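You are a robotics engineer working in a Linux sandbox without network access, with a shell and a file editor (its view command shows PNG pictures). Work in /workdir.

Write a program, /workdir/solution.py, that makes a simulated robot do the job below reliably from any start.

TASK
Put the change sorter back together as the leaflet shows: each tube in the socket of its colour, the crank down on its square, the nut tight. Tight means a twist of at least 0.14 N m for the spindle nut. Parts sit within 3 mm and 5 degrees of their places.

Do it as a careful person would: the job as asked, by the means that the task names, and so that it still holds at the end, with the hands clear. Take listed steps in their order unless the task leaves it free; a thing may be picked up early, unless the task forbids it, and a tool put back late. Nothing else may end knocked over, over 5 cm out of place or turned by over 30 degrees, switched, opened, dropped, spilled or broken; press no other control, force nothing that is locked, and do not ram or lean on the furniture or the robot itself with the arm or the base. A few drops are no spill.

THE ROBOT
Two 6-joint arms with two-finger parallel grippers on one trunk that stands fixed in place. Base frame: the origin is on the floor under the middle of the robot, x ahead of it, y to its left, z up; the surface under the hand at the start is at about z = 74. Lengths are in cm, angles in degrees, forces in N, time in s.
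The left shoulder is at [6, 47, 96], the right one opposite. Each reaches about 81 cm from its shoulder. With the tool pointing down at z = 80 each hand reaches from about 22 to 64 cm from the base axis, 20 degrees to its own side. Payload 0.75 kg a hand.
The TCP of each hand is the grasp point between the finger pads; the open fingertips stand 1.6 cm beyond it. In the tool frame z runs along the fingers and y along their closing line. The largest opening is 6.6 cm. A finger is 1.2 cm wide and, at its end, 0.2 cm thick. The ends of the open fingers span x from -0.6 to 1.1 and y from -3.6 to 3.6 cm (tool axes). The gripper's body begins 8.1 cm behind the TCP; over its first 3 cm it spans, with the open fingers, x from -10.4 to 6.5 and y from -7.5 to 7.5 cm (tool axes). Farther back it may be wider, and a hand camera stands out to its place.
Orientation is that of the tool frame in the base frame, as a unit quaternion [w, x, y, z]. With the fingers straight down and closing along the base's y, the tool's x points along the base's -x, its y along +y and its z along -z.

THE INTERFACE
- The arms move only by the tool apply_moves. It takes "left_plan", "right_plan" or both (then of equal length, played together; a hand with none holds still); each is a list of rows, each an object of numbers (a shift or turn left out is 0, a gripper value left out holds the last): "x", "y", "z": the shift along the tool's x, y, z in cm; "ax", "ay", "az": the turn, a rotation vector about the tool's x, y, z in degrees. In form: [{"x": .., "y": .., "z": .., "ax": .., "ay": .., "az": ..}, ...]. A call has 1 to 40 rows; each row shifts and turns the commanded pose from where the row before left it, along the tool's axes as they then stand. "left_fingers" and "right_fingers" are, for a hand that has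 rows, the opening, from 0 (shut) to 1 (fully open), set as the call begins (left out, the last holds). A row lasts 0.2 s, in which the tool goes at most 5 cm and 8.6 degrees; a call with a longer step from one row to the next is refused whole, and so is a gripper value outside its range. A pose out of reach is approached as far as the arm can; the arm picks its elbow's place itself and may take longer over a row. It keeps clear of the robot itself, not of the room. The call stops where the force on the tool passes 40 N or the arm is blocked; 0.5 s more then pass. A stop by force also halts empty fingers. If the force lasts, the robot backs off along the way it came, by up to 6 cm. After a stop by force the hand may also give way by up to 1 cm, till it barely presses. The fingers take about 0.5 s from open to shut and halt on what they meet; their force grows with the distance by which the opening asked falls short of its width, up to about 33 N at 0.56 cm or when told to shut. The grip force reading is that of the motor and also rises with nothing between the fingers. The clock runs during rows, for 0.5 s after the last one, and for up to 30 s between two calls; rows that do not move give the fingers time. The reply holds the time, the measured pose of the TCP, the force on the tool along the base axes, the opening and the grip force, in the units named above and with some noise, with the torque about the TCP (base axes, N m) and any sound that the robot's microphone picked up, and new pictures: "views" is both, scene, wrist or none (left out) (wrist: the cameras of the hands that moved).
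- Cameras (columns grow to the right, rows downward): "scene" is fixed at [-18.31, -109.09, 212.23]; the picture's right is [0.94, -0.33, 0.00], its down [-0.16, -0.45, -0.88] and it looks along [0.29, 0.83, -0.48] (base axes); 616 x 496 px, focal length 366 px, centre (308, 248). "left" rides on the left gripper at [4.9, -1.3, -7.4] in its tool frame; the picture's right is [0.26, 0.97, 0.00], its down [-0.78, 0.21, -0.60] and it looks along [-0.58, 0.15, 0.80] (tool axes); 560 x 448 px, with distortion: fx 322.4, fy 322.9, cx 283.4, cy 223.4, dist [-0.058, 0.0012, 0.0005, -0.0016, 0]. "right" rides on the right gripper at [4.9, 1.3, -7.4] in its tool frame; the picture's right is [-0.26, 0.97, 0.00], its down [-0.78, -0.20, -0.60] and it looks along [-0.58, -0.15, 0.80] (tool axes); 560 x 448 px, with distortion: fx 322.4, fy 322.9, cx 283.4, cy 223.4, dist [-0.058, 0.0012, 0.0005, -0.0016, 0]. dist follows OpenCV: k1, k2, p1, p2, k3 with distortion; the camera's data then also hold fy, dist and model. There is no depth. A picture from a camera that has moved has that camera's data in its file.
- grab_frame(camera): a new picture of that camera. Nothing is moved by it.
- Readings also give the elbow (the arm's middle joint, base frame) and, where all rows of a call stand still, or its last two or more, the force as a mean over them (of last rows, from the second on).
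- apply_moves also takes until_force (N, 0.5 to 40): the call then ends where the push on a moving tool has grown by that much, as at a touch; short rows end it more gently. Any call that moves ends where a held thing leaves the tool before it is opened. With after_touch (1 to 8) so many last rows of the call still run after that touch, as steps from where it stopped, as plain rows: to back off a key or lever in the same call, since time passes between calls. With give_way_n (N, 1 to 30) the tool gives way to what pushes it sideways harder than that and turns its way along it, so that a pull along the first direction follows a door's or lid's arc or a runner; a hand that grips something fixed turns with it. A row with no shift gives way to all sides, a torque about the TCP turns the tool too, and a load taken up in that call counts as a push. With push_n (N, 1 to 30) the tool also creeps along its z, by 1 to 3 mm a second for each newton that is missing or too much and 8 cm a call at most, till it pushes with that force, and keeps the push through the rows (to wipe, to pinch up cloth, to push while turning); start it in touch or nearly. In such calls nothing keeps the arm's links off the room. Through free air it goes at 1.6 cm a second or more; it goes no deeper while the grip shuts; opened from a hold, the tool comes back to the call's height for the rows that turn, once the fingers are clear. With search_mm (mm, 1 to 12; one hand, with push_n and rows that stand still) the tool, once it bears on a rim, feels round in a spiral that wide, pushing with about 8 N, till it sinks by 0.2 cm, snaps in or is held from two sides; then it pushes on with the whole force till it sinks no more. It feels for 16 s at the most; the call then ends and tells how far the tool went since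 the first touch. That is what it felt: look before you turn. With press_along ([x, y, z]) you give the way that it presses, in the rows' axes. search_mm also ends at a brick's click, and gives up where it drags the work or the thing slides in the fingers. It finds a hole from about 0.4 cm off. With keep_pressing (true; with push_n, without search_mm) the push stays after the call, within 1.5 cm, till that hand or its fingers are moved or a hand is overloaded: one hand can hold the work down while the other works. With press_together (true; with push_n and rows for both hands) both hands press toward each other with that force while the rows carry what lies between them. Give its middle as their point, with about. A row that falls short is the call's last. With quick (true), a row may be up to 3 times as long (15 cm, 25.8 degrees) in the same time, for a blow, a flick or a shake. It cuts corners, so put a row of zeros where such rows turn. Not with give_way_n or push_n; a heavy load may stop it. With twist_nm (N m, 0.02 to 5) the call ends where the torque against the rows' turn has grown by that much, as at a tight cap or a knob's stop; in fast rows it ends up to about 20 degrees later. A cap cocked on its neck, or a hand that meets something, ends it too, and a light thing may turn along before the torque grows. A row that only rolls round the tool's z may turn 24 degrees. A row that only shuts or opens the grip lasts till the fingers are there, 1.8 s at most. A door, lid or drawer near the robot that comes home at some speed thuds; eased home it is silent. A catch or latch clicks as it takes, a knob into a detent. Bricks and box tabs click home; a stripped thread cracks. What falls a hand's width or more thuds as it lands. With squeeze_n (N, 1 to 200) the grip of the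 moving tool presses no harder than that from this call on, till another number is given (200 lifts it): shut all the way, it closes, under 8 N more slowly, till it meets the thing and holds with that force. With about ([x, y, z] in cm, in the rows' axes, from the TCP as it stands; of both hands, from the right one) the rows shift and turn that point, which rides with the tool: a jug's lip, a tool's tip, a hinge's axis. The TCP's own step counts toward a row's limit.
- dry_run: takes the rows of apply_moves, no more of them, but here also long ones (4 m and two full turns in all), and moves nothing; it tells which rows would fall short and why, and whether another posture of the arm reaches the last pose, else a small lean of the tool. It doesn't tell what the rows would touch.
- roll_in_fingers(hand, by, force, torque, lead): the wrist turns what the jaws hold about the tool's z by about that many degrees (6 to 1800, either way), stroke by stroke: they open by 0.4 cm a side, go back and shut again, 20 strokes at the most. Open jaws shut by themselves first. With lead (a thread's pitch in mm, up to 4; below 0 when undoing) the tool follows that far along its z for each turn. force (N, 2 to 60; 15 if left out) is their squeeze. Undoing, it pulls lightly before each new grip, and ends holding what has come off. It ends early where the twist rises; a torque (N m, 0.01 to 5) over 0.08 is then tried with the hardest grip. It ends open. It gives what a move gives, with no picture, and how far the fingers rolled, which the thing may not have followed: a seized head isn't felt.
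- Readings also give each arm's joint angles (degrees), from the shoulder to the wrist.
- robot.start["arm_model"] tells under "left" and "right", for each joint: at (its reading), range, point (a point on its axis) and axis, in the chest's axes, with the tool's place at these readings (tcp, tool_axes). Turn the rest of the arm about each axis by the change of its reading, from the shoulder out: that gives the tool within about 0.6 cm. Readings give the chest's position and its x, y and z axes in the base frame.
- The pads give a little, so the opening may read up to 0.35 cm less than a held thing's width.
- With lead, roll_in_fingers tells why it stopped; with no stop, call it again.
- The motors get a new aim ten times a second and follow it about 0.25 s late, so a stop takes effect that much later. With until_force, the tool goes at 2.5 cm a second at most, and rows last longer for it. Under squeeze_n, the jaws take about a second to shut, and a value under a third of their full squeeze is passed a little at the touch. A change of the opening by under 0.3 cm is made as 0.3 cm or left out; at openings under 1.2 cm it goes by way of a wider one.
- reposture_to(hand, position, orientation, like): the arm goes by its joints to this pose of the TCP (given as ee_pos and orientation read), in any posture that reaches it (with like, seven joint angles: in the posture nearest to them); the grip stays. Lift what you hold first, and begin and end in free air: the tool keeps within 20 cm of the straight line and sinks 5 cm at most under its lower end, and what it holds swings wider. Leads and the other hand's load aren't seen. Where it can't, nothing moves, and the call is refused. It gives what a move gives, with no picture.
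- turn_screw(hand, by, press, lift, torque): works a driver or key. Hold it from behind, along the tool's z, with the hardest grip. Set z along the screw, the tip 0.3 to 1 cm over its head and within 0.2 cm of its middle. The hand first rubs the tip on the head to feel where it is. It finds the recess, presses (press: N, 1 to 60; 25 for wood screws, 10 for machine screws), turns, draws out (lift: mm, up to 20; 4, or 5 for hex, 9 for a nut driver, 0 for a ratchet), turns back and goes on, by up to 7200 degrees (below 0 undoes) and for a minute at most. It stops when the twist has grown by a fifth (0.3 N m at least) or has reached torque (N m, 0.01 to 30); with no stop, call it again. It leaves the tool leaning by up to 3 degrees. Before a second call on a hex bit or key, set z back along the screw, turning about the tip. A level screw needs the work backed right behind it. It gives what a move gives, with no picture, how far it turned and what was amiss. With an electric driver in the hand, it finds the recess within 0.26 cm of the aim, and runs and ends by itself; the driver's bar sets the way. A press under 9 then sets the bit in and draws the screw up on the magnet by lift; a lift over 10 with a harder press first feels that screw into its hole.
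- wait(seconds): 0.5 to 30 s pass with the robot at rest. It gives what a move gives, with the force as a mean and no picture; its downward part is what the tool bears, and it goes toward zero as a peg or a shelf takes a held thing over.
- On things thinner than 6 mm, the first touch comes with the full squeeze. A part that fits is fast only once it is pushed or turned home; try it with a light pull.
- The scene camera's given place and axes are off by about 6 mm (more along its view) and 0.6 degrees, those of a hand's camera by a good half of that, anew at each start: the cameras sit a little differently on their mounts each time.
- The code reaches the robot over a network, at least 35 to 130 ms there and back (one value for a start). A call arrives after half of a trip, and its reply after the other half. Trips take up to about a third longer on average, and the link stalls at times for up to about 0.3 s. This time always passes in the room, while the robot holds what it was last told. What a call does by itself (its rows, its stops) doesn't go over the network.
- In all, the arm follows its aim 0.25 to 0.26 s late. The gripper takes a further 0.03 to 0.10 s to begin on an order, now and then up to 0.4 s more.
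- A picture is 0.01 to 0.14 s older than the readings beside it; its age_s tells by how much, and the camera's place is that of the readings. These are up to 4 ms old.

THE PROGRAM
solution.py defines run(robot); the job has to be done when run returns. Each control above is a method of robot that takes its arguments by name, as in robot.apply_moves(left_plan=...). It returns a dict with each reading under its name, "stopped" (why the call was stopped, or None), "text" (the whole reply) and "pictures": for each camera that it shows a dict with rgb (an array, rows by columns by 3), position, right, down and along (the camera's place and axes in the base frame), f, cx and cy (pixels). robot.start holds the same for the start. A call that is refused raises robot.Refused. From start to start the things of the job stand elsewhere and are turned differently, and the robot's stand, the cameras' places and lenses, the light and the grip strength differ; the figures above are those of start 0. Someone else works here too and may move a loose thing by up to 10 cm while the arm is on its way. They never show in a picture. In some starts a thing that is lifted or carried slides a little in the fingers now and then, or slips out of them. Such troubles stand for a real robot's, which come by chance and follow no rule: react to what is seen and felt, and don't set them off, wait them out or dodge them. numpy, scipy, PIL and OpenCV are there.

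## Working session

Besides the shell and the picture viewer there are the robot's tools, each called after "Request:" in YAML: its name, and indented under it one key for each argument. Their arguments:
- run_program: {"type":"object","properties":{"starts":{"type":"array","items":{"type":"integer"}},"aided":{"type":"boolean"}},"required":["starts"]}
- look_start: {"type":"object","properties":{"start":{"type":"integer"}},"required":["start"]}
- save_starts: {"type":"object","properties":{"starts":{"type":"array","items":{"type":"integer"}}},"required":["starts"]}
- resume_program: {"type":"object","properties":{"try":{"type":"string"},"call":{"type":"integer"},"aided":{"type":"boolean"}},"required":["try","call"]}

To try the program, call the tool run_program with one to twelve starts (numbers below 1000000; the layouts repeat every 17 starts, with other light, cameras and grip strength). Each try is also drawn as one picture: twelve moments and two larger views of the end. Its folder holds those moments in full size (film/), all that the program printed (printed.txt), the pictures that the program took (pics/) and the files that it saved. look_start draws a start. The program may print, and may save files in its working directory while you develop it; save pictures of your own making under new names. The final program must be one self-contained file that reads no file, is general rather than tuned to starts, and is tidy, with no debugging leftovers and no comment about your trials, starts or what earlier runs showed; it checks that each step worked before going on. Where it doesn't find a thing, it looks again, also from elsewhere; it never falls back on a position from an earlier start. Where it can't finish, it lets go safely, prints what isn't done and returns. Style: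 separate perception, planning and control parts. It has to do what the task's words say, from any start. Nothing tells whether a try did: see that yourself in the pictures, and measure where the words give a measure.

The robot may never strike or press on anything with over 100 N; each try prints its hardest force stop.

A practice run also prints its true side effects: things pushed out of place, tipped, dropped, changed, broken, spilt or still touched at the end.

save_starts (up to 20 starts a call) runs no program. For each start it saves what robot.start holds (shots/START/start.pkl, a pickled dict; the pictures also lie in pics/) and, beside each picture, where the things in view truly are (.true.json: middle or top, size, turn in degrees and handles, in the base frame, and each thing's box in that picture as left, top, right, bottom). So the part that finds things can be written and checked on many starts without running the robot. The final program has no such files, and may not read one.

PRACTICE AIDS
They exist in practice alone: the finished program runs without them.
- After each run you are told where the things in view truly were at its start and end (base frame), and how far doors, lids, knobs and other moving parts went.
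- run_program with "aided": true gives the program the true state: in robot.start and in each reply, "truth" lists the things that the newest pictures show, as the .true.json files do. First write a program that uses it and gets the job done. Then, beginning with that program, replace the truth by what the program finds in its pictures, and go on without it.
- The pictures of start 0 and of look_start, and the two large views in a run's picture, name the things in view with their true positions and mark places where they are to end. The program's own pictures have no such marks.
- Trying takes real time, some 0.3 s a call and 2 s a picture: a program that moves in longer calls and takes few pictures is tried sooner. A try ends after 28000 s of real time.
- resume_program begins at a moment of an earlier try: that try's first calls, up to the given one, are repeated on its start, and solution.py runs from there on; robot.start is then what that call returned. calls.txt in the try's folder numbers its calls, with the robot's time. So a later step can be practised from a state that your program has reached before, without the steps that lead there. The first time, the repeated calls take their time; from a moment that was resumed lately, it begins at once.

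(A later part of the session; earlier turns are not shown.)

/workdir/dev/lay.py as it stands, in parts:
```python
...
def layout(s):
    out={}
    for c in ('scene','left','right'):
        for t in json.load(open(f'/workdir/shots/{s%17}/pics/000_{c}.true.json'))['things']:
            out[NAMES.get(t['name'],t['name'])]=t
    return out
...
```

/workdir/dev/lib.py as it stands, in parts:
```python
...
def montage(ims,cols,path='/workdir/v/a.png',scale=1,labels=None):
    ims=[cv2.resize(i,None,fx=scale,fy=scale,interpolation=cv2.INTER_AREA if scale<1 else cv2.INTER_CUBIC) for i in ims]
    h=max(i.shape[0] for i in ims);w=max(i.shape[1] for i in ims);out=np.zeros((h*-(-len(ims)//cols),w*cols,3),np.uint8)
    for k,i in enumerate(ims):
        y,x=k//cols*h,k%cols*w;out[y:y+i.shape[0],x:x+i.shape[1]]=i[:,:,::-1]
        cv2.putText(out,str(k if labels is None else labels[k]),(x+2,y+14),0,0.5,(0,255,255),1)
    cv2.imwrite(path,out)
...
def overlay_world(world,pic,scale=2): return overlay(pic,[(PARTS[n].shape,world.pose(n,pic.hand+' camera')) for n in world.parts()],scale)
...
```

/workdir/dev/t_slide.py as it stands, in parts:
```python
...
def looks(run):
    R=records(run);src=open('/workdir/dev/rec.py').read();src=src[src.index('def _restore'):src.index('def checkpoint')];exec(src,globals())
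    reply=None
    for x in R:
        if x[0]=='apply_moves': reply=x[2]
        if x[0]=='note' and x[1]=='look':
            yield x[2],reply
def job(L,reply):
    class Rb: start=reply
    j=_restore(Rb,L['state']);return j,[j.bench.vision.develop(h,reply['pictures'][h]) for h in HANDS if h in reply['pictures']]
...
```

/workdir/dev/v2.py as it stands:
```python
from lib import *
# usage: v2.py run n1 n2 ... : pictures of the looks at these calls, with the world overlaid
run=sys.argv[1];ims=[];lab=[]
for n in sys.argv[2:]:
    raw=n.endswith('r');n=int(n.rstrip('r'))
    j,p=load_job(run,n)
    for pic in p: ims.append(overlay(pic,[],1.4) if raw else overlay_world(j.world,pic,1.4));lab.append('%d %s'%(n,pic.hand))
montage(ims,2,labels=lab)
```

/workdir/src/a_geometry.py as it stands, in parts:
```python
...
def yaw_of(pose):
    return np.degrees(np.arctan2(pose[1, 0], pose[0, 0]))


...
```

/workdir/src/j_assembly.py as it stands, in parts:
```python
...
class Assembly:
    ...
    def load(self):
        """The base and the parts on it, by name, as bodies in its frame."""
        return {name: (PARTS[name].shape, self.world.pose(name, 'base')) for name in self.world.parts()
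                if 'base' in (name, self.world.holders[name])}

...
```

```bash
cd /workdir; cat src/i_tightening.py; cat src/f_control.py
```

```text
# =============================================================================
# Control: turning the nut and the crank
# =============================================================================

class Turning(Station):
    """A hand that turns a part about the spindle. Angles count clockwise from where its stroke starts."""

    OPENING, HEADROOM = 4.2, 0.1

    def __init__(self, bench, name, seat, grasps):
        super().__init__(bench, name, seat, dict.fromkeys(HANDS, grasps))
        self.sag = 0.0      # how far under its aim the hand comes to rest here

    def tools(self, angles, lift=0.0):
        """Poses to aim at, to have the tool on the part at these angles."""
        return self.tool_at(self.height() + self.HEADROOM + self.sag + lift, turn('z', -np.asarray(angles)))

    def look(self, slide):
        """Looks at the part, which may have gone down that far, and at what may have turned with it."""
        self.world.loosen(self.name, covariance((0, 0, slide), 0))
        self.world.loosen('disc', covariance(0, (0, 0, 5)))
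        self.world.loosen('base', on_table(0.2, 2))
        super().look(slide)
        if self.bench.vision.misses[self.name] >= 2:
            raise Trouble(f'the {self.name} is not on the spindle')

    def approach(self):
        """Brings the open fingers round the part."""
        bench = self.bench
        bench.make_way(self.hand, self.ahead())
        if not bench.travel(self.hand, self.linkage.solve(self.tools(0) @ shift(z=-APPROACH)), self.OPENING):
            raise Trouble(f'no way to the {self.name}')
        self.watch()
        self.look(0.2)
        bench.glide(self.hand, self.tools(0) @ shift(z=-2.5))
        self.look(0.1)
        bench.glide(self.hand, self.tools(0), 0.8, learn=False)

    def line_up(self):
        """Corrects the place of the open fingers at the start of the stroke, most of all their height."""
        for aside in (0.25, 0.5, 0.5):
            miss = (self.world.pose(self.hand) - self.tools(0, -self.sag))[:3, 3]
            self.sag = np.clip(self.sag - 0.5 * miss[2], -0.2, 0.6)
            note('line up', miss, self.sag)
            if abs(miss[2]) < 0.25 and np.linalg.norm(miss) < aside:
                return
            self.bench.glide(self.hand, self.tools(0), learn=False)

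    def take_hold(self, squeeze):
        """Shuts the fingers at the start of the stroke, until they are found to be on the part."""
        for _ in range(3):
            self.line_up()
            self.arm.shut(squeeze)
            if -0.35 < self.arm.opening - self.grasp.width < 0.15:
                return
            note('missed', self.name, self.arm.opening)
            self.arm.set_fingers(self.OPENING)
            self.bench.glide(self.hand, self.tools(0, 1.5), 0.5)
            self.look(0.2)
            self.bench.glide(self.hand, self.tools(0), 0.8, learn=False)
        raise Trouble(f'the fingers miss the {self.name}')


class Centring(Turning):
    """Turns the crank by its knob to the middle of its play on the square."""

    OPENING, SQUEEZE = 3.4, 6

    def __init__(self, bench):
        seat = Seat('base', bench.world.pose('crank', 'base'), 360, [Ledge(0)])
        super().__init__(bench, 'crank', seat, KNOB_GRASPS)
        if np.isinf(self.cost):
            raise Trouble('no hand can turn the crank')

    def turn_to(self, angle):
        """Swings the hand to this angle; returns the one at which the crank is then seen."""
        self.bench.glide(self.hand, self.tools(angle), 0.5, learn=False)
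        self.look(0)
        note('crank', angle, -yaw_of(self.offset()))
        return -yaw_of(self.offset())

    def run(self):
        """Takes up the play, so that the disc turns along, and goes back by half of it."""
        self.approach()
        self.take_hold(self.SQUEEZE)
        angle, excess = 2 * CRANK_PLAY, CRANK_PLAY / 2
        middle = self.turn_to(angle) - excess
        for _ in range(3):
            if abs(excess) > 1.5:
                angle -= excess
                excess = self.turn_to(angle) - middle
        self.arm.set_fingers(self.OPENING)
        self.bench.back_off(self.hand)


class Tightening(Turning):
    """Turns the nut down in strokes. The pads slip on it, so that the squeeze limits the twist."""

    LIGHT_SQUEEZE, FIRM_SQUEEZES = 3, (18, 20, 24, 24, HARDEST, HARDEST, HARDEST)
    WANTED_TWIST, LEAST_TWIST = 0.23, 0.18      # N m, over what the arm's friction gives
    ROUNDS = 40

    def __init__(self, bench):
        super().__init__(bench, 'nut', SEATS['nut'], PARTS['nut'].grasps)
        if np.isinf(self.cost):
            raise Defeat('no hand can turn the nut')
        self.stages = np.arange(8, min(self.span, 56) + 1, 8)
        self.idle_twist = None

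    def remaining(self):
        """How far the nut still has to go down."""
        return self.height() + self.seat.thread

    def sweep(self, end, lift=0.0, **options):
        """Swings the hand about the spindle to this angle of the stroke; tells if nothing stopped it."""
        start = self.span / 2 - yaw_of(self.grip() @ inverse(self.tools(self.span / 2))
                                       @ self.world.pose(self.hand) @ inverse(self.grip()))
        step = np.interp(180 - lean_of(self.grip()), [0, 45], [7.5, 5])
        angles = np.linspace(start, end, int(abs(end - start) / step) + 2)[1:]
        path = self.bench.reach(self.hand, self.tools(angles, lift * (angles != end)))
        try:
            self.arm.follow(path, **options)
        except Trouble:
            return False
        return True

    def swing_back(self):
        """Opens the fingers and takes them back to the start of the stroke."""
        self.arm.set_fingers(self.OPENING)
        if not self.sweep(0, 0.25):
            note('swing back stopped')
            self.look(0.2)
            self.sweep(0, 0.25)

    def run_down(self):
        """Gives the nut up to a turn with a light squeeze; tells if it is still free to go on.

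        Near the end the strokes are short, since pads that slip far on a stopped nut roll off it.
        """
        before = self.remaining()
        span, wanted = (self.span, before - 0.07) if before > 0.14 else (min(self.span, 70), before + 0.08)
        advance = THREAD_PITCH * span / 360
        count = int(np.clip(wanted / advance, 2, 400 / span))
        for index in range(count):
            self.take_hold(self.LIGHT_SQUEEZE)
            held = self.sweep(span, learn=False, relax=False) and self.arm.opening > self.grasp.width - 0.35
            self.swing_back()
            note('stroke', held)
            if not held or (count - index) % 2:
                self.look(0.1)
        return self.remaining() > 0.02 and before - self.remaining() > 0.3 * count * advance

    def feel_centre(self):
        """Takes it that a firm squeeze has drawn the nut midway between the pads."""
        held = self.world.pose('nut', self.hand)
        across = adjoint(held)[1]
        miss = transform(held, PARTS['nut'].shape.centre[None])[0, 1]
        note('centre', miss)
        self.world.loosen('base', on_table(0.1, 0.3))
        self.world.observe(self.hand, 'nut', shift(y=-miss) @ held, np.outer(across, across) / 0.04 ** 2)

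    def twists(self, idle=0.0):
        """Turns the hand stage by stage until its twist is enough, and back; returns the twist at each stage."""
        twists = []
        for angle in self.stages:
            if max(twists, default=0) >= self.WANTED_TWIST or not self.sweep(angle, learn=False, relax=False):
                break
            twists.append(self.arm.twist() - idle)
        note('twists', np.array([*twists, 0, 0][:9] if len(twists) == 6 else twists), idle)
        self.swing_back()
        return twists or [0]

    def firm_stroke(self, squeeze):
        """One short stroke with a firm squeeze; returns the greatest twist that the nut took."""
        if self.idle_twist is None:
            self.line_up()
            self.idle_twist = np.median(self.twists())
        self.take_hold(squeeze)
        self.feel_centre()
        twist = max(self.twists(self.idle_twist))
        self.look(0.15)
        if self.bench.vision.misses['base']:
            raise Trouble('the base has turned with the nut')
        return twist

    def run(self):
        """Runs the nut down with a light squeeze, and squeezes harder each time it goes no further."""
        self.approach()
        twists, free = [], True
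        for _ in range(self.ROUNDS):
            if free:
                free = self.run_down()
            else:
                twists.append(self.firm_stroke(self.FIRM_SQUEEZES[len(twists)]))
                free = twists[-1] < self.LEAST_TWIST
                if free and self.remaining() > 0.1:
                    twists = []
            note('strokes', free, self.remaining(), np.array(twists))
            if sum(twist >= self.WANTED_TWIST for twist in twists) >= 2 or len(twists) == len(self.FIRM_SQUEEZES):
                break
        self.bench.back_off(self.hand)
        if self.remaining() > 0.2 or max(twists, default=0) < self.LEAST_TWIST:
            raise Trouble('the nut is not tight')


# =============================================================================
# Control
# =============================================================================

HARDEST = 200       # the squeeze that sets the fingers no limit


class Trouble(Exception):
    """A step did not go as planned, and may be tried again."""


class Defeat(Exception):
    """The job cannot be finished."""


class Arm:
    """Drives one soft arm in joint angles, making up for its sag and its friction."""

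    SAG = np.array([0, 1.3, 0.5, 0, 0, 0])
    FRICTION = np.array([0.25, 0.3, 0.3, 0.2, 0.25, 0.2])
    LOADED_FRICTION = np.array([0, 0.5, 0.25, 0, 0, 0])
    MOST_LAG = np.array([1.0, 0.4])
    COMMAND_LOW = np.array([-174, -103, 15, -174, -104, -174])
    COMMAND_HIGH = np.array([174, 69.8, 177, 174, 125, 174])

    def __init__(self, robot, hand, on_reply):
        self.robot, self.hand, self.on_reply = robot, hand, on_reply
        self.nominal = Linkage(hand)
        # By joint: what its sag and its friction differ from the model, and the covariance of the two.
        self.lags = np.zeros((6, 2))
        self.lag_spread = np.tile(np.diag([0.3, 0.15]) ** 2, (6, 1, 1))
        self.reply, self.opening = robot.start, robot.start[hand + '_gripper_width']
        self.command = self.joints = read_joints(hand, robot.start)

    def note(self, reply):
        self.reply, self.joints = reply, read_joints(self.hand, reply)
        self.opening = reply[self.hand + '_gripper_width']
        self.on_reply(reply)

    def _command_for(self, joints, heading=0):
        loads = joint_loads(joints)
        sag = self.SAG * loads + self.lags[:, 0]
        friction = self.FRICTION + self.LOADED_FRICTION * np.abs(loads) + self.lags[:, 1]
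        return np.clip(joints - sag + friction * heading, self.COMMAND_LOW, self.COMMAND_HIGH)

    def _learn(self, start, goal, heading):
        """Corrects each moved joint's sag and friction by where it came to rest."""
        travel, miss, stretch = np.abs(goal - start), self.joints - goal, self.nominal.stretch(goal)
        # A nearly straight arm stops short of stretching out, which tells nothing about its joints.
        miss -= np.interp(goal[2], [40, 55], [1, 0]) * (miss @ stretch) * stretch
        self.lag_spread += np.diag([0.2, 0.06]) ** 2 * min(travel[:5].max() / 40 + 0.004, 1)
        for joint in np.flatnonzero(np.abs(heading) == 1):
            row, spread = np.array([1, -heading[joint]]), self.lag_spread[joint]
            gain = spread @ row / (row @ spread @ row + 0.17 ** 2)
            lags = self.lags[joint] + gain * np.clip(miss[joint], -1, 1)
            self.lags[joint] = np.clip(lags, -self.MOST_LAG, self.MOST_LAG)
            self.lag_spread[joint] -= np.outer(gain, row @ spread)

    def take_over(self):
        """Sets the commanded pose outright, to where it holds the arm as it stands."""
        self.command = self._command_for(self.joints)
        pose = self.nominal.tool(self.command)
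        orientation = np.roll(Rotation.from_matrix(pose[:3, :3]).as_quat(), 1)
        try:
            self.note(self.robot.reposture_to(hand=self.hand, position=pose[:3, 3].tolist(),
                                              orientation=orientation.tolist()))
        except self.robot.Refused:
            self.command = self.joints

    def _rows_to(self, command):
        """Rows from the last commanded pose to this one."""
        rows = []
        for joints in self.nominal.line(self.command, command, 4.8, 8.3):
            twist = pose_twist(inverse(self.nominal.tool(self.command)) @ self.nominal.tool(joints))
            values = np.r_[twist[:3], np.degrees(twist[3:])].tolist()
            rows.append(dict(zip(('x', 'y', 'z', 'ax', 'ay', 'az'), values)))
            self.command = joints
        return rows

    def _send(self, rows, **options):
        for first in range(0, len(rows), 40):
            last = first + 40 >= len(rows)
            chosen = {key: value for key, value in options.items() if last or key != 'views'}
            try:
                self.note(self.robot.apply_moves(**{self.hand + '_plan': rows[first:first + 40]}, **chosen))
                stop = self.reply['stopped'] or ('out of reach' in self.reply['text'] and 'a row fell short')
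            except self.robot.Refused as refusal:
                stop = refusal
            if stop:
                self.take_over()
                raise Trouble(f'the {self.hand} arm was stopped ({stop})')

    def follow(self, path, dwell=1, learn=True, relax=True, **options):
        """Moves through these joint angles, one to a row, then eases off so that no joint creeps on."""
        start, rows, heading = self.joints, [], np.zeros(6)
        for previous, joints in zip([start, *path], path):
            heading = np.clip(heading + (joints - previous) / 0.12, -1, 1)
            rows += self._rows_to(self._command_for(joints, heading))
        rows += [{}] * dwell
        if relax:
            rows += self._rows_to(self._command_for(path[-1]))
        self._send(rows, **options)
        if learn:
            self._learn(start, path[-1], heading)

    def hold(self, rows=1, **options):
        """Stands still for some rows."""
        self._send([{}] * rows, **options)

    def set_fingers(self, opening, **options):
        self.hold(3, **{self.hand + '_fingers': min(opening / FULL_OPENING, 1.0)}, **options)

    def shut(self, squeeze=HARDEST):
        self.set_fingers(0, squeeze_n=squeeze)

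    def twist(self):
        """The torque about the vertical on the tool, with the joints' friction in it."""
        return self.reply[self.hand + '_wrist_torque'][2]
```

```bash
cd /workdir; sed -n 43,57p runs/066_start429/log.txt; sed -n 90,97p runs/066_start429/log.txt; grep -n "cran" runs/066_start429/looks.txt | sed -E 's/^[0-9]+: *([0-9]+).*([lr]:cran [^ ]*).*/\1 \2/' | tr '\n' ';' | cut -c1-1800; cd dev; python3 v2.py 066_start429 133 221 224 226
```

```text
108  281 pick shield left 1.66 lean 20 tip 0 base
115  295 grip shield 0.31 0.40 [0.04 -0.00 0.11 | 0.0 0.1 -0.0]
117  298 station shield base left 0.83 0.00
122  311 CHECKPOINT hover shield
123  314 aimed shield [0.01 -0.30 8.30 | -5.4 -0.1 -0.1]
125  318 landed shield 0 [-0.12 0.05 7.22 | 0.1 0.1 -0.1] -0.55 True
127  322 lower shield [0.01 0.00 4.71 | 0.2 -0.0 -0.1]
129  327 lower shield [0.02 -0.06 2.72 | 0.1 -0.1 -0.3]
130  330 home shield [-0.08 0.07 1.41 | 0.1 0.1 -0.3]
133  335 slid shield -4.47 (0.5878220140515222, np.float64(0.35500926750750045), np.float32(0.95969915)) (0.46547314578005117, np.float64(0.7171966262958076), np.float32(1.0))
133  335 released shield True [-3.86 0.00 -0.05 | -0.1 -0.0 0.2] False
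135  341 released shield True [-0.00 0.07 0.42 | -3.3 -0.1 0.0] False
137  348 released shield True [0.00 0.03 0.05 | 0.4 0.1 0.2] True
137  348 CHECKPOINT done shield
137  348 pick rail left 1.34 lean 10 tip 0 base
221  530 released disc True [-0.02 -0.03 0.10 | 0.3 -0.0 0.2] True
221  530 CHECKPOINT done disc
222  532 square right 0.71 -0.46 0.38
222  532 lose crank
222  532 trouble there was no grasp for it
265  791 found crank table [ 31.34 -25.13  -0.15] z [-0.06  0.04  1.  ] yaw -116.97 1.27
267  800 square right 0.72 0.97 0.40
267  800 pick crank right 4.35 lean 20 tip 0 disc
269 r:cran 0.99/0.75/1.00;271 r:cran 0.98/0.74/1.00;277 r:cran 0.92/0.72/1.00;280 r:cran 0.92/0.60/0.99;282 r:cran 0.91/0.58/1.00;286 r:cran 0.82/0.66/1.00;290 r:cran 0.89/0.77/1.00;301 r:cran 0.67/0.78/1.00;303 r:cran 0.72/0.77/1.00;307 r:cran 0.58/0.70/0.60;312 r:cran 0.71/0.68/1.00;316 r:cran 0.83/0.72/1.00;318 r:cran 0.76/0.76/1.00;320 r:cran 0.66/0.74/1.00;326 r:cran 0.57/0.70/0.60;335 r:cran 0.56/0.72/0.60;341 r:cran 0.55/0.73/0.60;351 r:cran 0.58/0.69/1.00;356 r:cran 0.57/0.70/1.00;365 r:cran 0.57/0.69/1.00;370 r:cran 0.57/0.66/1.00;379 r:cran 0.60/0.70/1.00;384 r:cran 0.56/0.67/1.00;393 r:cran 0.56/0.69/1.00;398 r:cran 0.58/0.68/1.00;407 r:cran 0.52/0.68/1.00;416 r:cran 0.57/0.70/1.00;421 r:cran 0.56/0.67/1.00;430 r:cran 0.53/0.68/1.00;439 r:cran 0.55/0.68/1.00;459 r:cran 0.54/0.70/1.00;467 r:cran 0.56/0.69/1.00;472 r:cran 0.52/0.67/1.00;475 l:cran 0.36/0.59/0.60;477 r:cran 0.68/0.74/1.00;
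```

View /workdir/v/a.png

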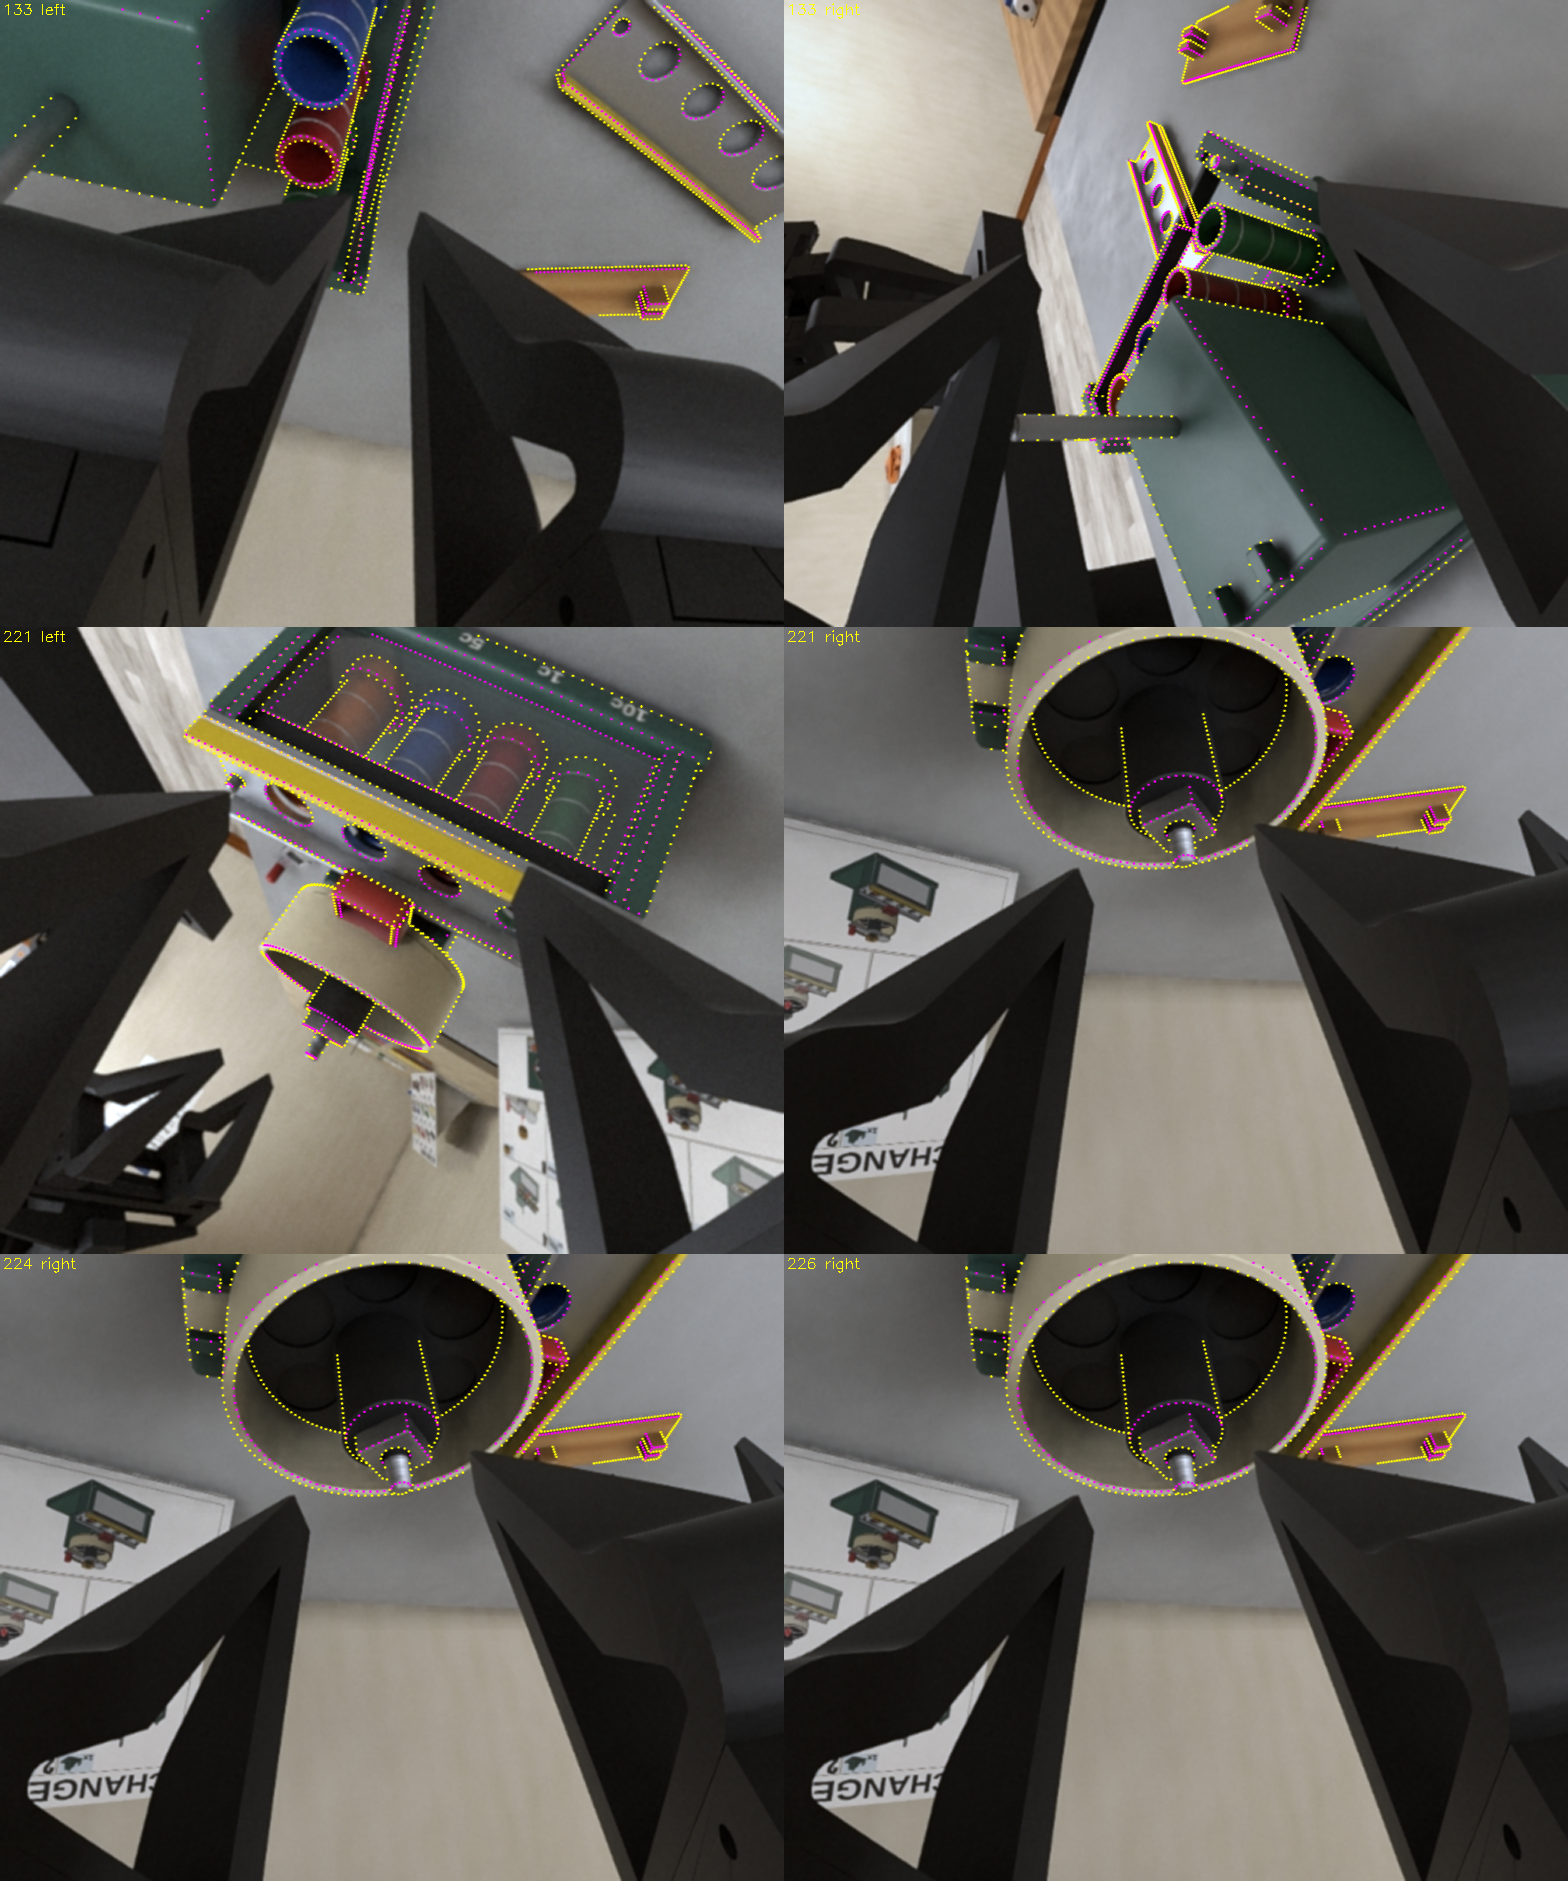

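```bash
cd /workdir/dev; cat > t429.py <<'E'
from t_slide import *
run='066_start429';last=None;ims=[]
for L,reply in looks(run):
    W=L['state']['world']
    P=W['poses'].get('crank')
    key=None if P is None else tuple(np.round(P[:3,3]))
    if key!=last:
        print(L['n'],key,None if P is None else yaw_of(P),[ (h,n,np.round(s[3:],2)) for h,n,s in L['log'] if n=='crank'])
        if P is not None and len(ims)<4:
            j,pics=job(L,reply);ims+=[overlay_world(j.world,p,1.4) for p in pics]
    last=key
    if L['n']>270: break
montage(ims[:4],2)
print(layout(429)['crank'][:3,3])
E
python3 t429.py; head -8 ../runs/066_start429/looks.txt | cut -c1-300; sed -n 200,330p ../src/d_world.py
```

```text
3 (np.float64(90.0), np.float64(-45.0), np.float64(-0.0)) -141.28171704750656 []
6 (np.float64(90.0), np.float64(-46.0), np.float64(0.0)) -141.5820235062704 []
13 (np.float64(89.0), np.float64(-47.0), np.float64(0.0)) -142.44863601356835 []
15 (np.float64(88.0), np.float64(-46.0), np.float64(0.0)) -142.53918305510805 []
17 (np.float64(87.0), np.float64(-46.0), np.float64(0.0)) -142.47959341130718 []
202 (np.float64(86.0), np.float64(-46.0), np.float64(0.0)) -142.61209976685143 []
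227 None None []
265 (np.float64(31.0), np.float64(-25.0), np.float64(0.0)) -116.9686374766919 []
[ 32.39 -24.51  74.  ]
  3 r:base 0.16/0.53/1.00
  6 l:base 0.86/0.61/0.96 l:quar 1.00/0.51/0.81 l:dime 0.64/0.79/1.00 l:nick 0.46/0.73/1.00 l:penn 0.25/0.83/0.99 l:shie 0.85/0.76/0.99
  8 l:base 0.82/0.61/0.95 l:rail 1.00/0.81/0.98 l:dime 1.00/0.70/0.98 l:nick 1.00/0.64/0.98 l:penn 1.00/0.75/0.99 l:stan 0.44/0.61/1.00 l:shie 0.28/0.66/1.00
 10 l:base 0.86/0.58/0.98 l:rail 1.00/0.79/1.00 l:dime 1.00/0.62/0.70 l:nick 1.00/0.53/0.69 l:penn 1.00/0.76/1.00 l:stan 0.95/0.55/0.99 l:shie 0.93/0.70/0.89
 13 r:bowl 1.00/0.81/0.96 r:disc 0.12/0.97/1.00 r:penn 0.85/0.84/1.00 r:nut 1.00/0.79/1.00
 15 r:base 0.63/0.64/0.98 r:bowl 1.00/0.85/0.98 r:disc 1.00/0.77/0.98 r:nut 1.00/0.78/1.00
 17 r:base 0.18/0.66/0.89 r:disc 1.00/0.78/0.96 r:penn 1.00/0.83/1.00 r:nut 1.00/0.83/1.00 l:base 0.91/0.66/0.99 l:rail 0.45/0.51/1.00 l:quar 1.00/0.63/0.97 l:dime 0.91/0.73/0.97 l:nick 1.00/0.67/1.00 l:penn 1.00/0.58/1.00 l:stan 0.62/0.58/0.94 l:shie 0.59/0.74/0.99 r:base 0.15/0.56/1.00 r:bowl 1.00
 19 l:base 0.44/0.61/0.94 l:quar 1.00/0.68/0.80 l:penn 1.00/0.76/1.00
        nearest = middle * np.clip(centre @ middle / (middle @ middle), 0, 1)
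        if np.linalg.norm(centre - nearest) < shape.radius + body.radius:
            chosen.append((body, place))
    return chosen


class Search:
    """Seeks a lost part in any pose, on the table or on other things, in pictures from different places."""

    # camera: its pose over the table; rays: to the patches of the part's key colour; areas: theirs, at 1 cm;
    # channels: how blue the bare table looks, the saturation and the brightness, each by a telling difference.
    View = namedtuple('View', 'picture camera rays areas channels')
    # host: what holds the part, if it has fallen into a seat, else the table.
    Fit = namedtuple('Fit', 'worth pose host sure')
    CAMERA_ERROR, GUESS_ERROR = covariance(0.12, 0.3), covariance(0.3, 4)

    def __init__(self, world, name, random):
        self.world, self.part, self.random = world, PARTS[name], random
        self.seats = [SEATS[name], STAND_SEAT] if name == 'shield' else [SEATS[name]]
        self.origin = self.focus = transform(world.pose(name, 'table'), self.part.shape.centre[None])[0]
        self.views, self.bodies, self.leads = [], [], []
        rolls = range(0, 360 if self.part.symmetry == 360 else 181, 30)
        pitches = (0, -22, 22) if self.part.symmetry > 90 else (0,)
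        self.turns = np.array([turn('z', yaw) @ turn('y', pitch) @ turn('x', roll)
                               for yaw, pitch, roll in product(range(0, 360, 20), pitches, rolls)])

    def likely_places(self, count):
        """Points over the table, round and under the focus, at which to look for the part."""
        return np.c_[self.random.normal(self.focus[:2], 4.5, (count, 2)),
                     self.random.uniform(1, self.focus[2] + 2, count)]

    def others(self, view, pose):
        """The known parts that may hide the lost one at this pose, in the camera's frame."""
        table = inverse(view.camera)
        return in_line_with(self.part.shape, table @ pose, [(shape, table @ place) for shape, place in self.bodies])

    def room(self, points):
        """Least distance from the points to the table and to the known parts."""
        return min(points[:, 2].min(),
                   *(shape.distance(transform(inverse(pose), points)).min() for shape, pose in self.bodies))

    def is_borne(self, fit):
        """Whether the part would rest on something at the pose of this fit."""
        points = transform(fit.pose, self.part.shape.edges[:, :3])
        room, *lowered = (self.room(points - [0, 0, drop]) for drop in (0, 0.3, 0.6, 1.0))
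        return abs(room) < 0.5 and (fit.host != 'table' or min(lowered) < room - 0.1)

    def view_of(self, picture):
        camera = self.world.pose(picture.hand + ' camera', 'table')
        bare = np.isinf(picture.cover).astype(np.uint8)
        for shape, pose in self.bodies:
            points = transform(inverse(camera) @ pose, shape.samples)
            if unit(points)[:, 2].max() > 0.55:
                cv2.fillConvexPoly(bare, cv2.convexHull(picture.lens.project(points).astype(np.int32)), 0)
        bare = cv2.erode(bare, np.ones((7, 7), np.uint8))
        middles, areas = (np.concatenate([column[:6] for column in columns]) for columns in
                          zip(picture.blobs(self.part.key[0]), picture.blobs(self.part.key[0], bare)))
        red, green, blue = cv2.split(cv2.GaussianBlur(picture.image, (0, 0), 1.5))
        channels = cv2.merge([np.where(bare, (blue - red) / (red + green + blue + 1e-3), np.nan) / 0.012,
                              picture.hsv[..., 1] / 0.06, np.log(picture.hsv[..., 2] + 0.02) / 0.5])
        return self.View(picture, camera, unit(picture.lens.rays(middles)) @ camera[:3, :3].T,
                         areas / picture.lens.focal.prod(), channels)

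    def seeds(self):
        """Points, with their covariances, at which the newest rays cross earlier ones; the likeliest first."""
        new, slack, crossings = self.views[0], self.part.key[2] + 0.2, []
        for old in self.views[1:]:
            eyes = np.array([new.camera[:3, 3], old.camera[:3, 3]])
            for i, j in product(range(len(new.rays)), range(len(old.rays))):
                rays = np.array([new.rays[i], old.rays[j]])
                across = np.eye(3) - rays[:, None] * rays[:, :, None]
                doubt = np.linalg.pinv(across.sum(0))
                point = doubt @ np.einsum('kij,kj->i', across, eyes)
                miss = np.linalg.norm(across[0] @ (point - eyes[0]))
                shares = np.array([new.areas[i], old.areas[j]]) * ((point - eyes) ** 2).sum(1) / self.part.patch
                if (rays[0] @ rays[1] < 0.98 and miss < 1.5 * slack and -2 < point[2] < 24 and shares.max() > 0.1
                        and (point[:2] > WORK_AREA[0] - 5).all() and (point[:2] < WORK_AREA[1] + 5).all()):
                    cost = (miss / slack + np.abs(np.log(shares)).mean() + abs(self.room(point[None]) - 1.5) / 3
                            + np.linalg.norm((point - self.origin)[:2]) / 12)
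                    crossings.append((cost, point, doubt * slack ** 2))
        seeds = []
        for _, point, doubt in sorted(crossings, key=lambda crossing: crossing[0]):
            if all(np.linalg.norm(point - other) > 2 * slack for other, _ in seeds):
                seeds.append((point, doubt))
        return seeds[:3]

    def marks_worth(self, view, pose):
        """How well a picture shows the marks of the part at this pose; below 0 if they are lacking."""
        lens, pose, worth = view.picture.lens, inverse(view.camera) @ pose, 0
        for channel, higher, lower, normals in self.part.marks:
            points = transform(pose, np.array([higher, lower]))
            shown = (((unit(inverse(pose)[:3, 3] - higher) * normals).sum(1) > 0.4)
                     & lens.sees(points, view.picture.cover).all(0))
            first, second = sample(view.channels, lens.project(points))[..., channel]
            worth += 0.3 * np.nansum(np.clip(first - second - 0.25, -1, 1)[shown]) / max(shown.sum(), 4)
        return worth

    def guesses(self, point, doubt):
        """The poses about a seed, with their covariances, that best match the newest picture."""
        shape, key, view = self.part.shape, shift(*self.part.key[1]), self.views[0]
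        poses = shift(*point) @ self.turns @ inverse(key)
        lowest = transform(poses, shape.samples)[..., 2].min(1)
        guesses = []
        for pose in poses[lowest > -0.2 * shape.radius - 1.5 * doubt[2, 2] ** 0.5]:
            spread = covariance(0, 9)
            spread[:3, :3] = pose[:3, :3].T @ doubt @ pose[:3, :3]
            spread = adjoint(key) @ spread @ adjoint(key).T
            near, score = seek_outline(shape, inverse(view.camera) @ pose, spread, view.picture,
                                       self.others(view, pose), self.random)
            guesses.append((score + self.marks_worth(view, view.camera @ near), view.camera @ near, spread))
        return [guess[1:] for guess in sorted(guesses, key=lambda guess: -guess[0])[:16]]

    def refine(self, pose, spread, homes):
        """Fits a guess to all the pictures, twice over."""
        shape = self.part.shape
        for widening in (1, 0.3):
            doubt, sightings = widening * spread, []
            for view in self.views[::-1]:
                expected, doubt = inverse(view.camera) @ pose, doubt + self.CAMERA_ERROR
                others = self.others(view, pose)
                near, score = seek_outline(shape, expected, doubt, view.picture, others, self.random)
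                seen = fit_outline(shape, near, expected, doubt, view.picture, others) if np.isfinite(score) else None
                sightings += [seen] if seen else []
                if is_good(seen):
                    pose, doubt = view.camera @ seen.pose, np.linalg.inv(np.linalg.inv(doubt) + seen.information)
        marks = sum(self.marks_worth(view, pose) for view in self.views)
        worths = np.array([worth_of(seen) for seen in sightings if is_good(seen)])
        host = next((host for host, home in homes.items()
                     if gap(home, pose)[0] < 0.5 and lean_of(pose) < 8), 'table')
        marked = marks > 0.08 or not self.part.marks or host != 'table'
        sure = (worths > 0.36).sum() >= 2 if marked else marks >= 0 and (worths > 0.55).sum() >= 3
```

View /workdir/v/a.png

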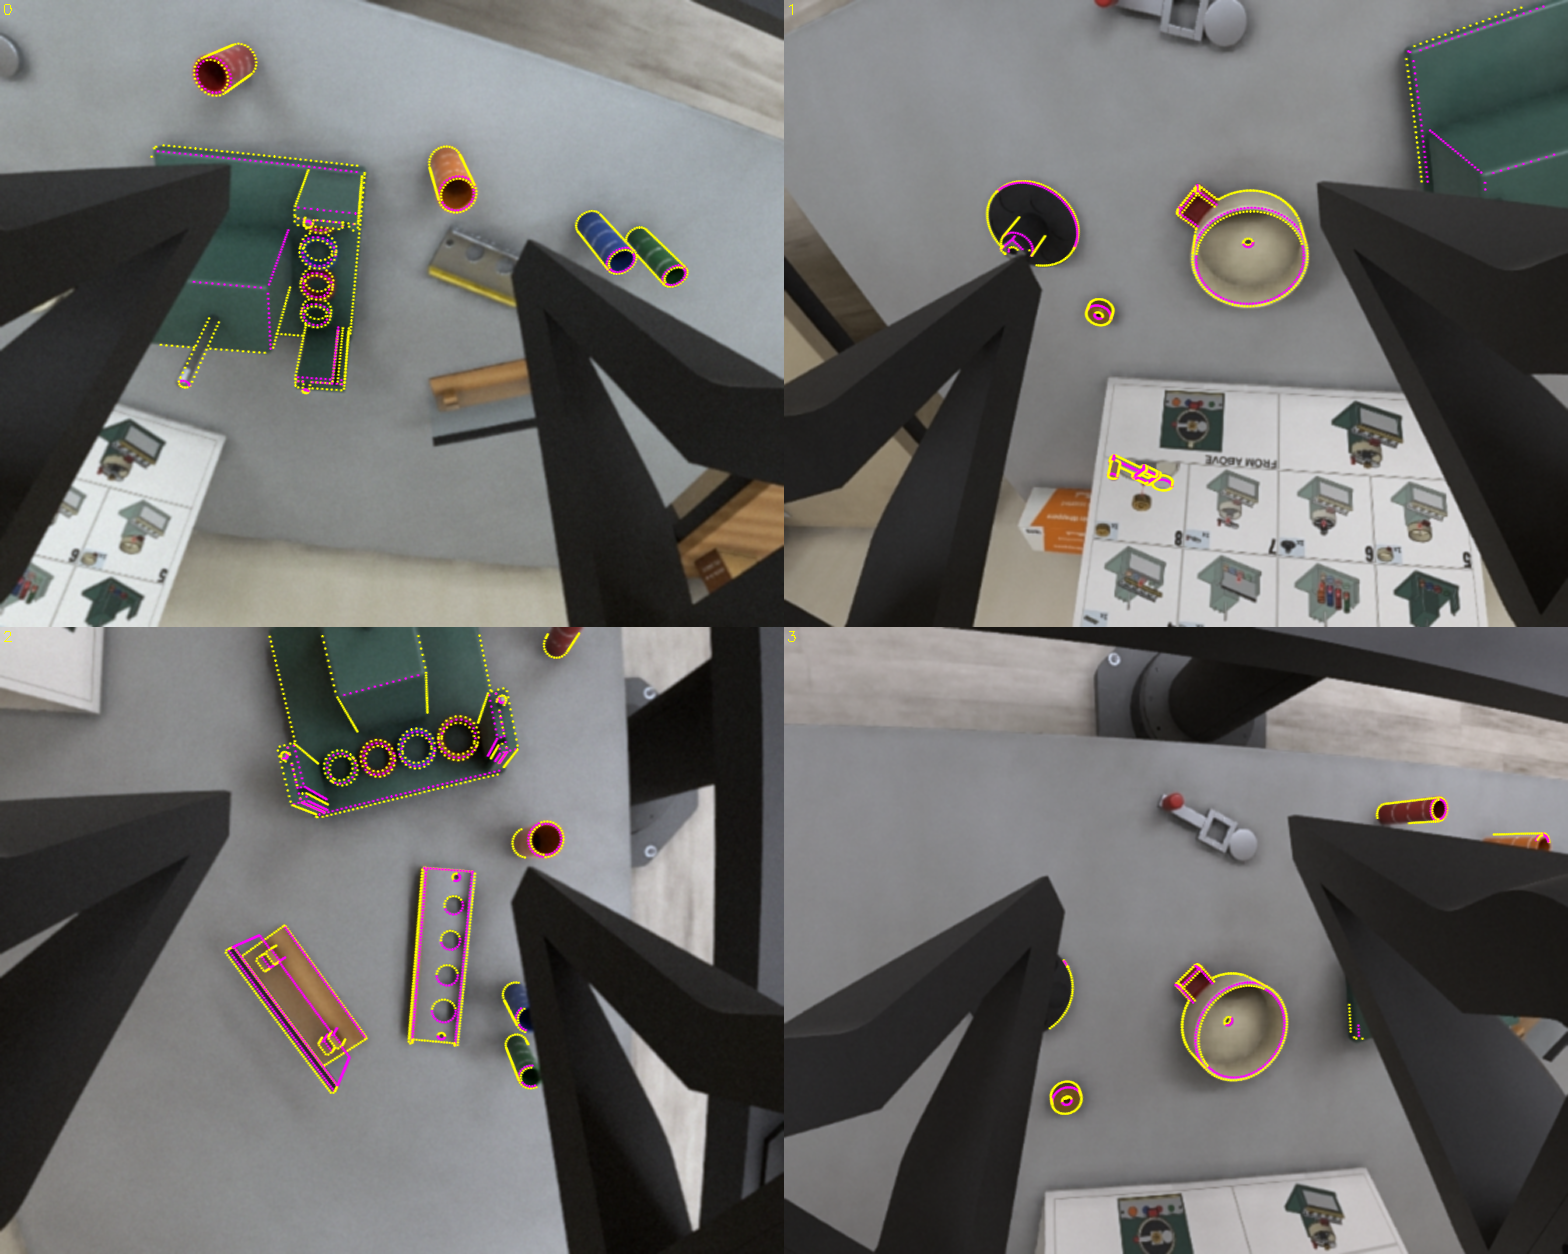

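```bash
cd /workdir; grep -n "LEAFLET" src/*.py; cat > dev/t_l.py <<'E'
from lib import *
import json
rows=[]
for s in range(17):
    for n,T in layout(s).items():
        if T[0,3]>62: rows.append((n,s,*np.round(T[:2,3])))
print(sorted(rows,key=lambda r:-r[2])[:25])
E
cd dev; python3 t_l.py; cd ..; python3 - <<'E'
import glob,pickle,numpy as np
# where were parts first placed in the dev runs: any other false finds?
for run in sorted(glob.glob('runs/0[4-6]*_start*')):
    try: f=open(run+'/rec.pkl','rb')
    except OSError: continue
    bad={}
    k=0
    while k<14:
        try: x=pickle.load(f)
        except Exception: break
        if x[0]=='note' and x[1]=='look':
            k+=1;W=x[2]['state']['world']
            for n,h in W['holders'].items():
                if h=='table' and W['poses'][n][0,3]>72: bad.setdefault(n,(x[2]['n'],W['poses'][n][:2,3].round()))
    if bad: print(run,bad)
E
```

```text
src/g_workbench.py:10:    LEAFLET = Shape(9, Box((70, 100), (-60, 18), (0, 27), GLASS))
src/g_workbench.py:39:        bodies += [(self.LEAFLET, table), (PLINTH, np.eye(4))]
src/g_workbench.py:164:        spots = spots[self.LEAFLET.distance(TABLE_SPOTS) > 0]
[('nickel tube', 6, np.float64(80.0), np.float64(31.0)), ('leaflet', 0, np.float64(77.0), np.float64(-5.0)), ('shield', 11, np.float64(72.0), np.float64(24.0)), ('stand', 11, np.float64(72.0), np.float64(24.0)), ('shield', 1, np.float64(69.0), np.float64(21.0)), ('stand', 1, np.float64(69.0), np.float64(21.0)), ('shield', 8, np.float64(68.0), np.float64(18.0)), ('stand', 8, np.float64(68.0), np.float64(18.0)), ('quarter tube', 0, np.float64(66.0), np.float64(27.0)), ('shield', 12, np.float64(66.0), np.float64(37.0)), ('stand', 12, np.float64(66.0), np.float64(37.0)), ('shield', 14, np.float64(63.0), np.float64(18.0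)), ('stand', 14, np.float64(63.0), np.float64(18.0)), ('stand', 6, np.float64(62.0), np.float64(25.0)), ('shield', 7, np.float64(62.0), np.float64(27.0)), ('stand', 7, np.float64(62.0), np.float64(27.0))]
runs/041_start346 {'nickel tube': (3, array([80., 31.]))}
runs/041_start351 {'stand': (3, array([72., 24.]))}
runs/044_start346 {'nickel tube': (67, array([80., 31.]))}
runs/045_start363 {'nickel tube': (3, array([80., 31.]))}
runs/046_start363 {'nickel tube': (41, array([80., 31.]))}
runs/049_start521 {'stand': (3, array([73., 25.]))}
runs/050_start108 {'nickel tube': (6, array([80., 31.]))}
runs/050_start113 {'stand': (6, array([72., 25.]))}
runs/056_start368 {'stand': (3, array([72., 25.]))}
runs/057_start380 {'nickel tube': (6, array([80., 30.]))}
runs/057_start385 {'stand': (3, array([72., 26.]))}
runs/059_start402 {'stand': (6, array([73., 24.]))}
runs/061_start402 {'stand': (123, array([73., 24.]))}
runs/064_start414 {'nickel tube': (3, array([81., 31.]))}
runs/064_start419 {'stand': (6, array([72., 24.]))}
runs/066_start429 {'crank': (3, array([ 90., -45.]))}
runs/066_start431 {'nickel tube': (10, array([80., 30.]))}
runs/066_start436 {'stand': (6, array([73., 25.]))}
```

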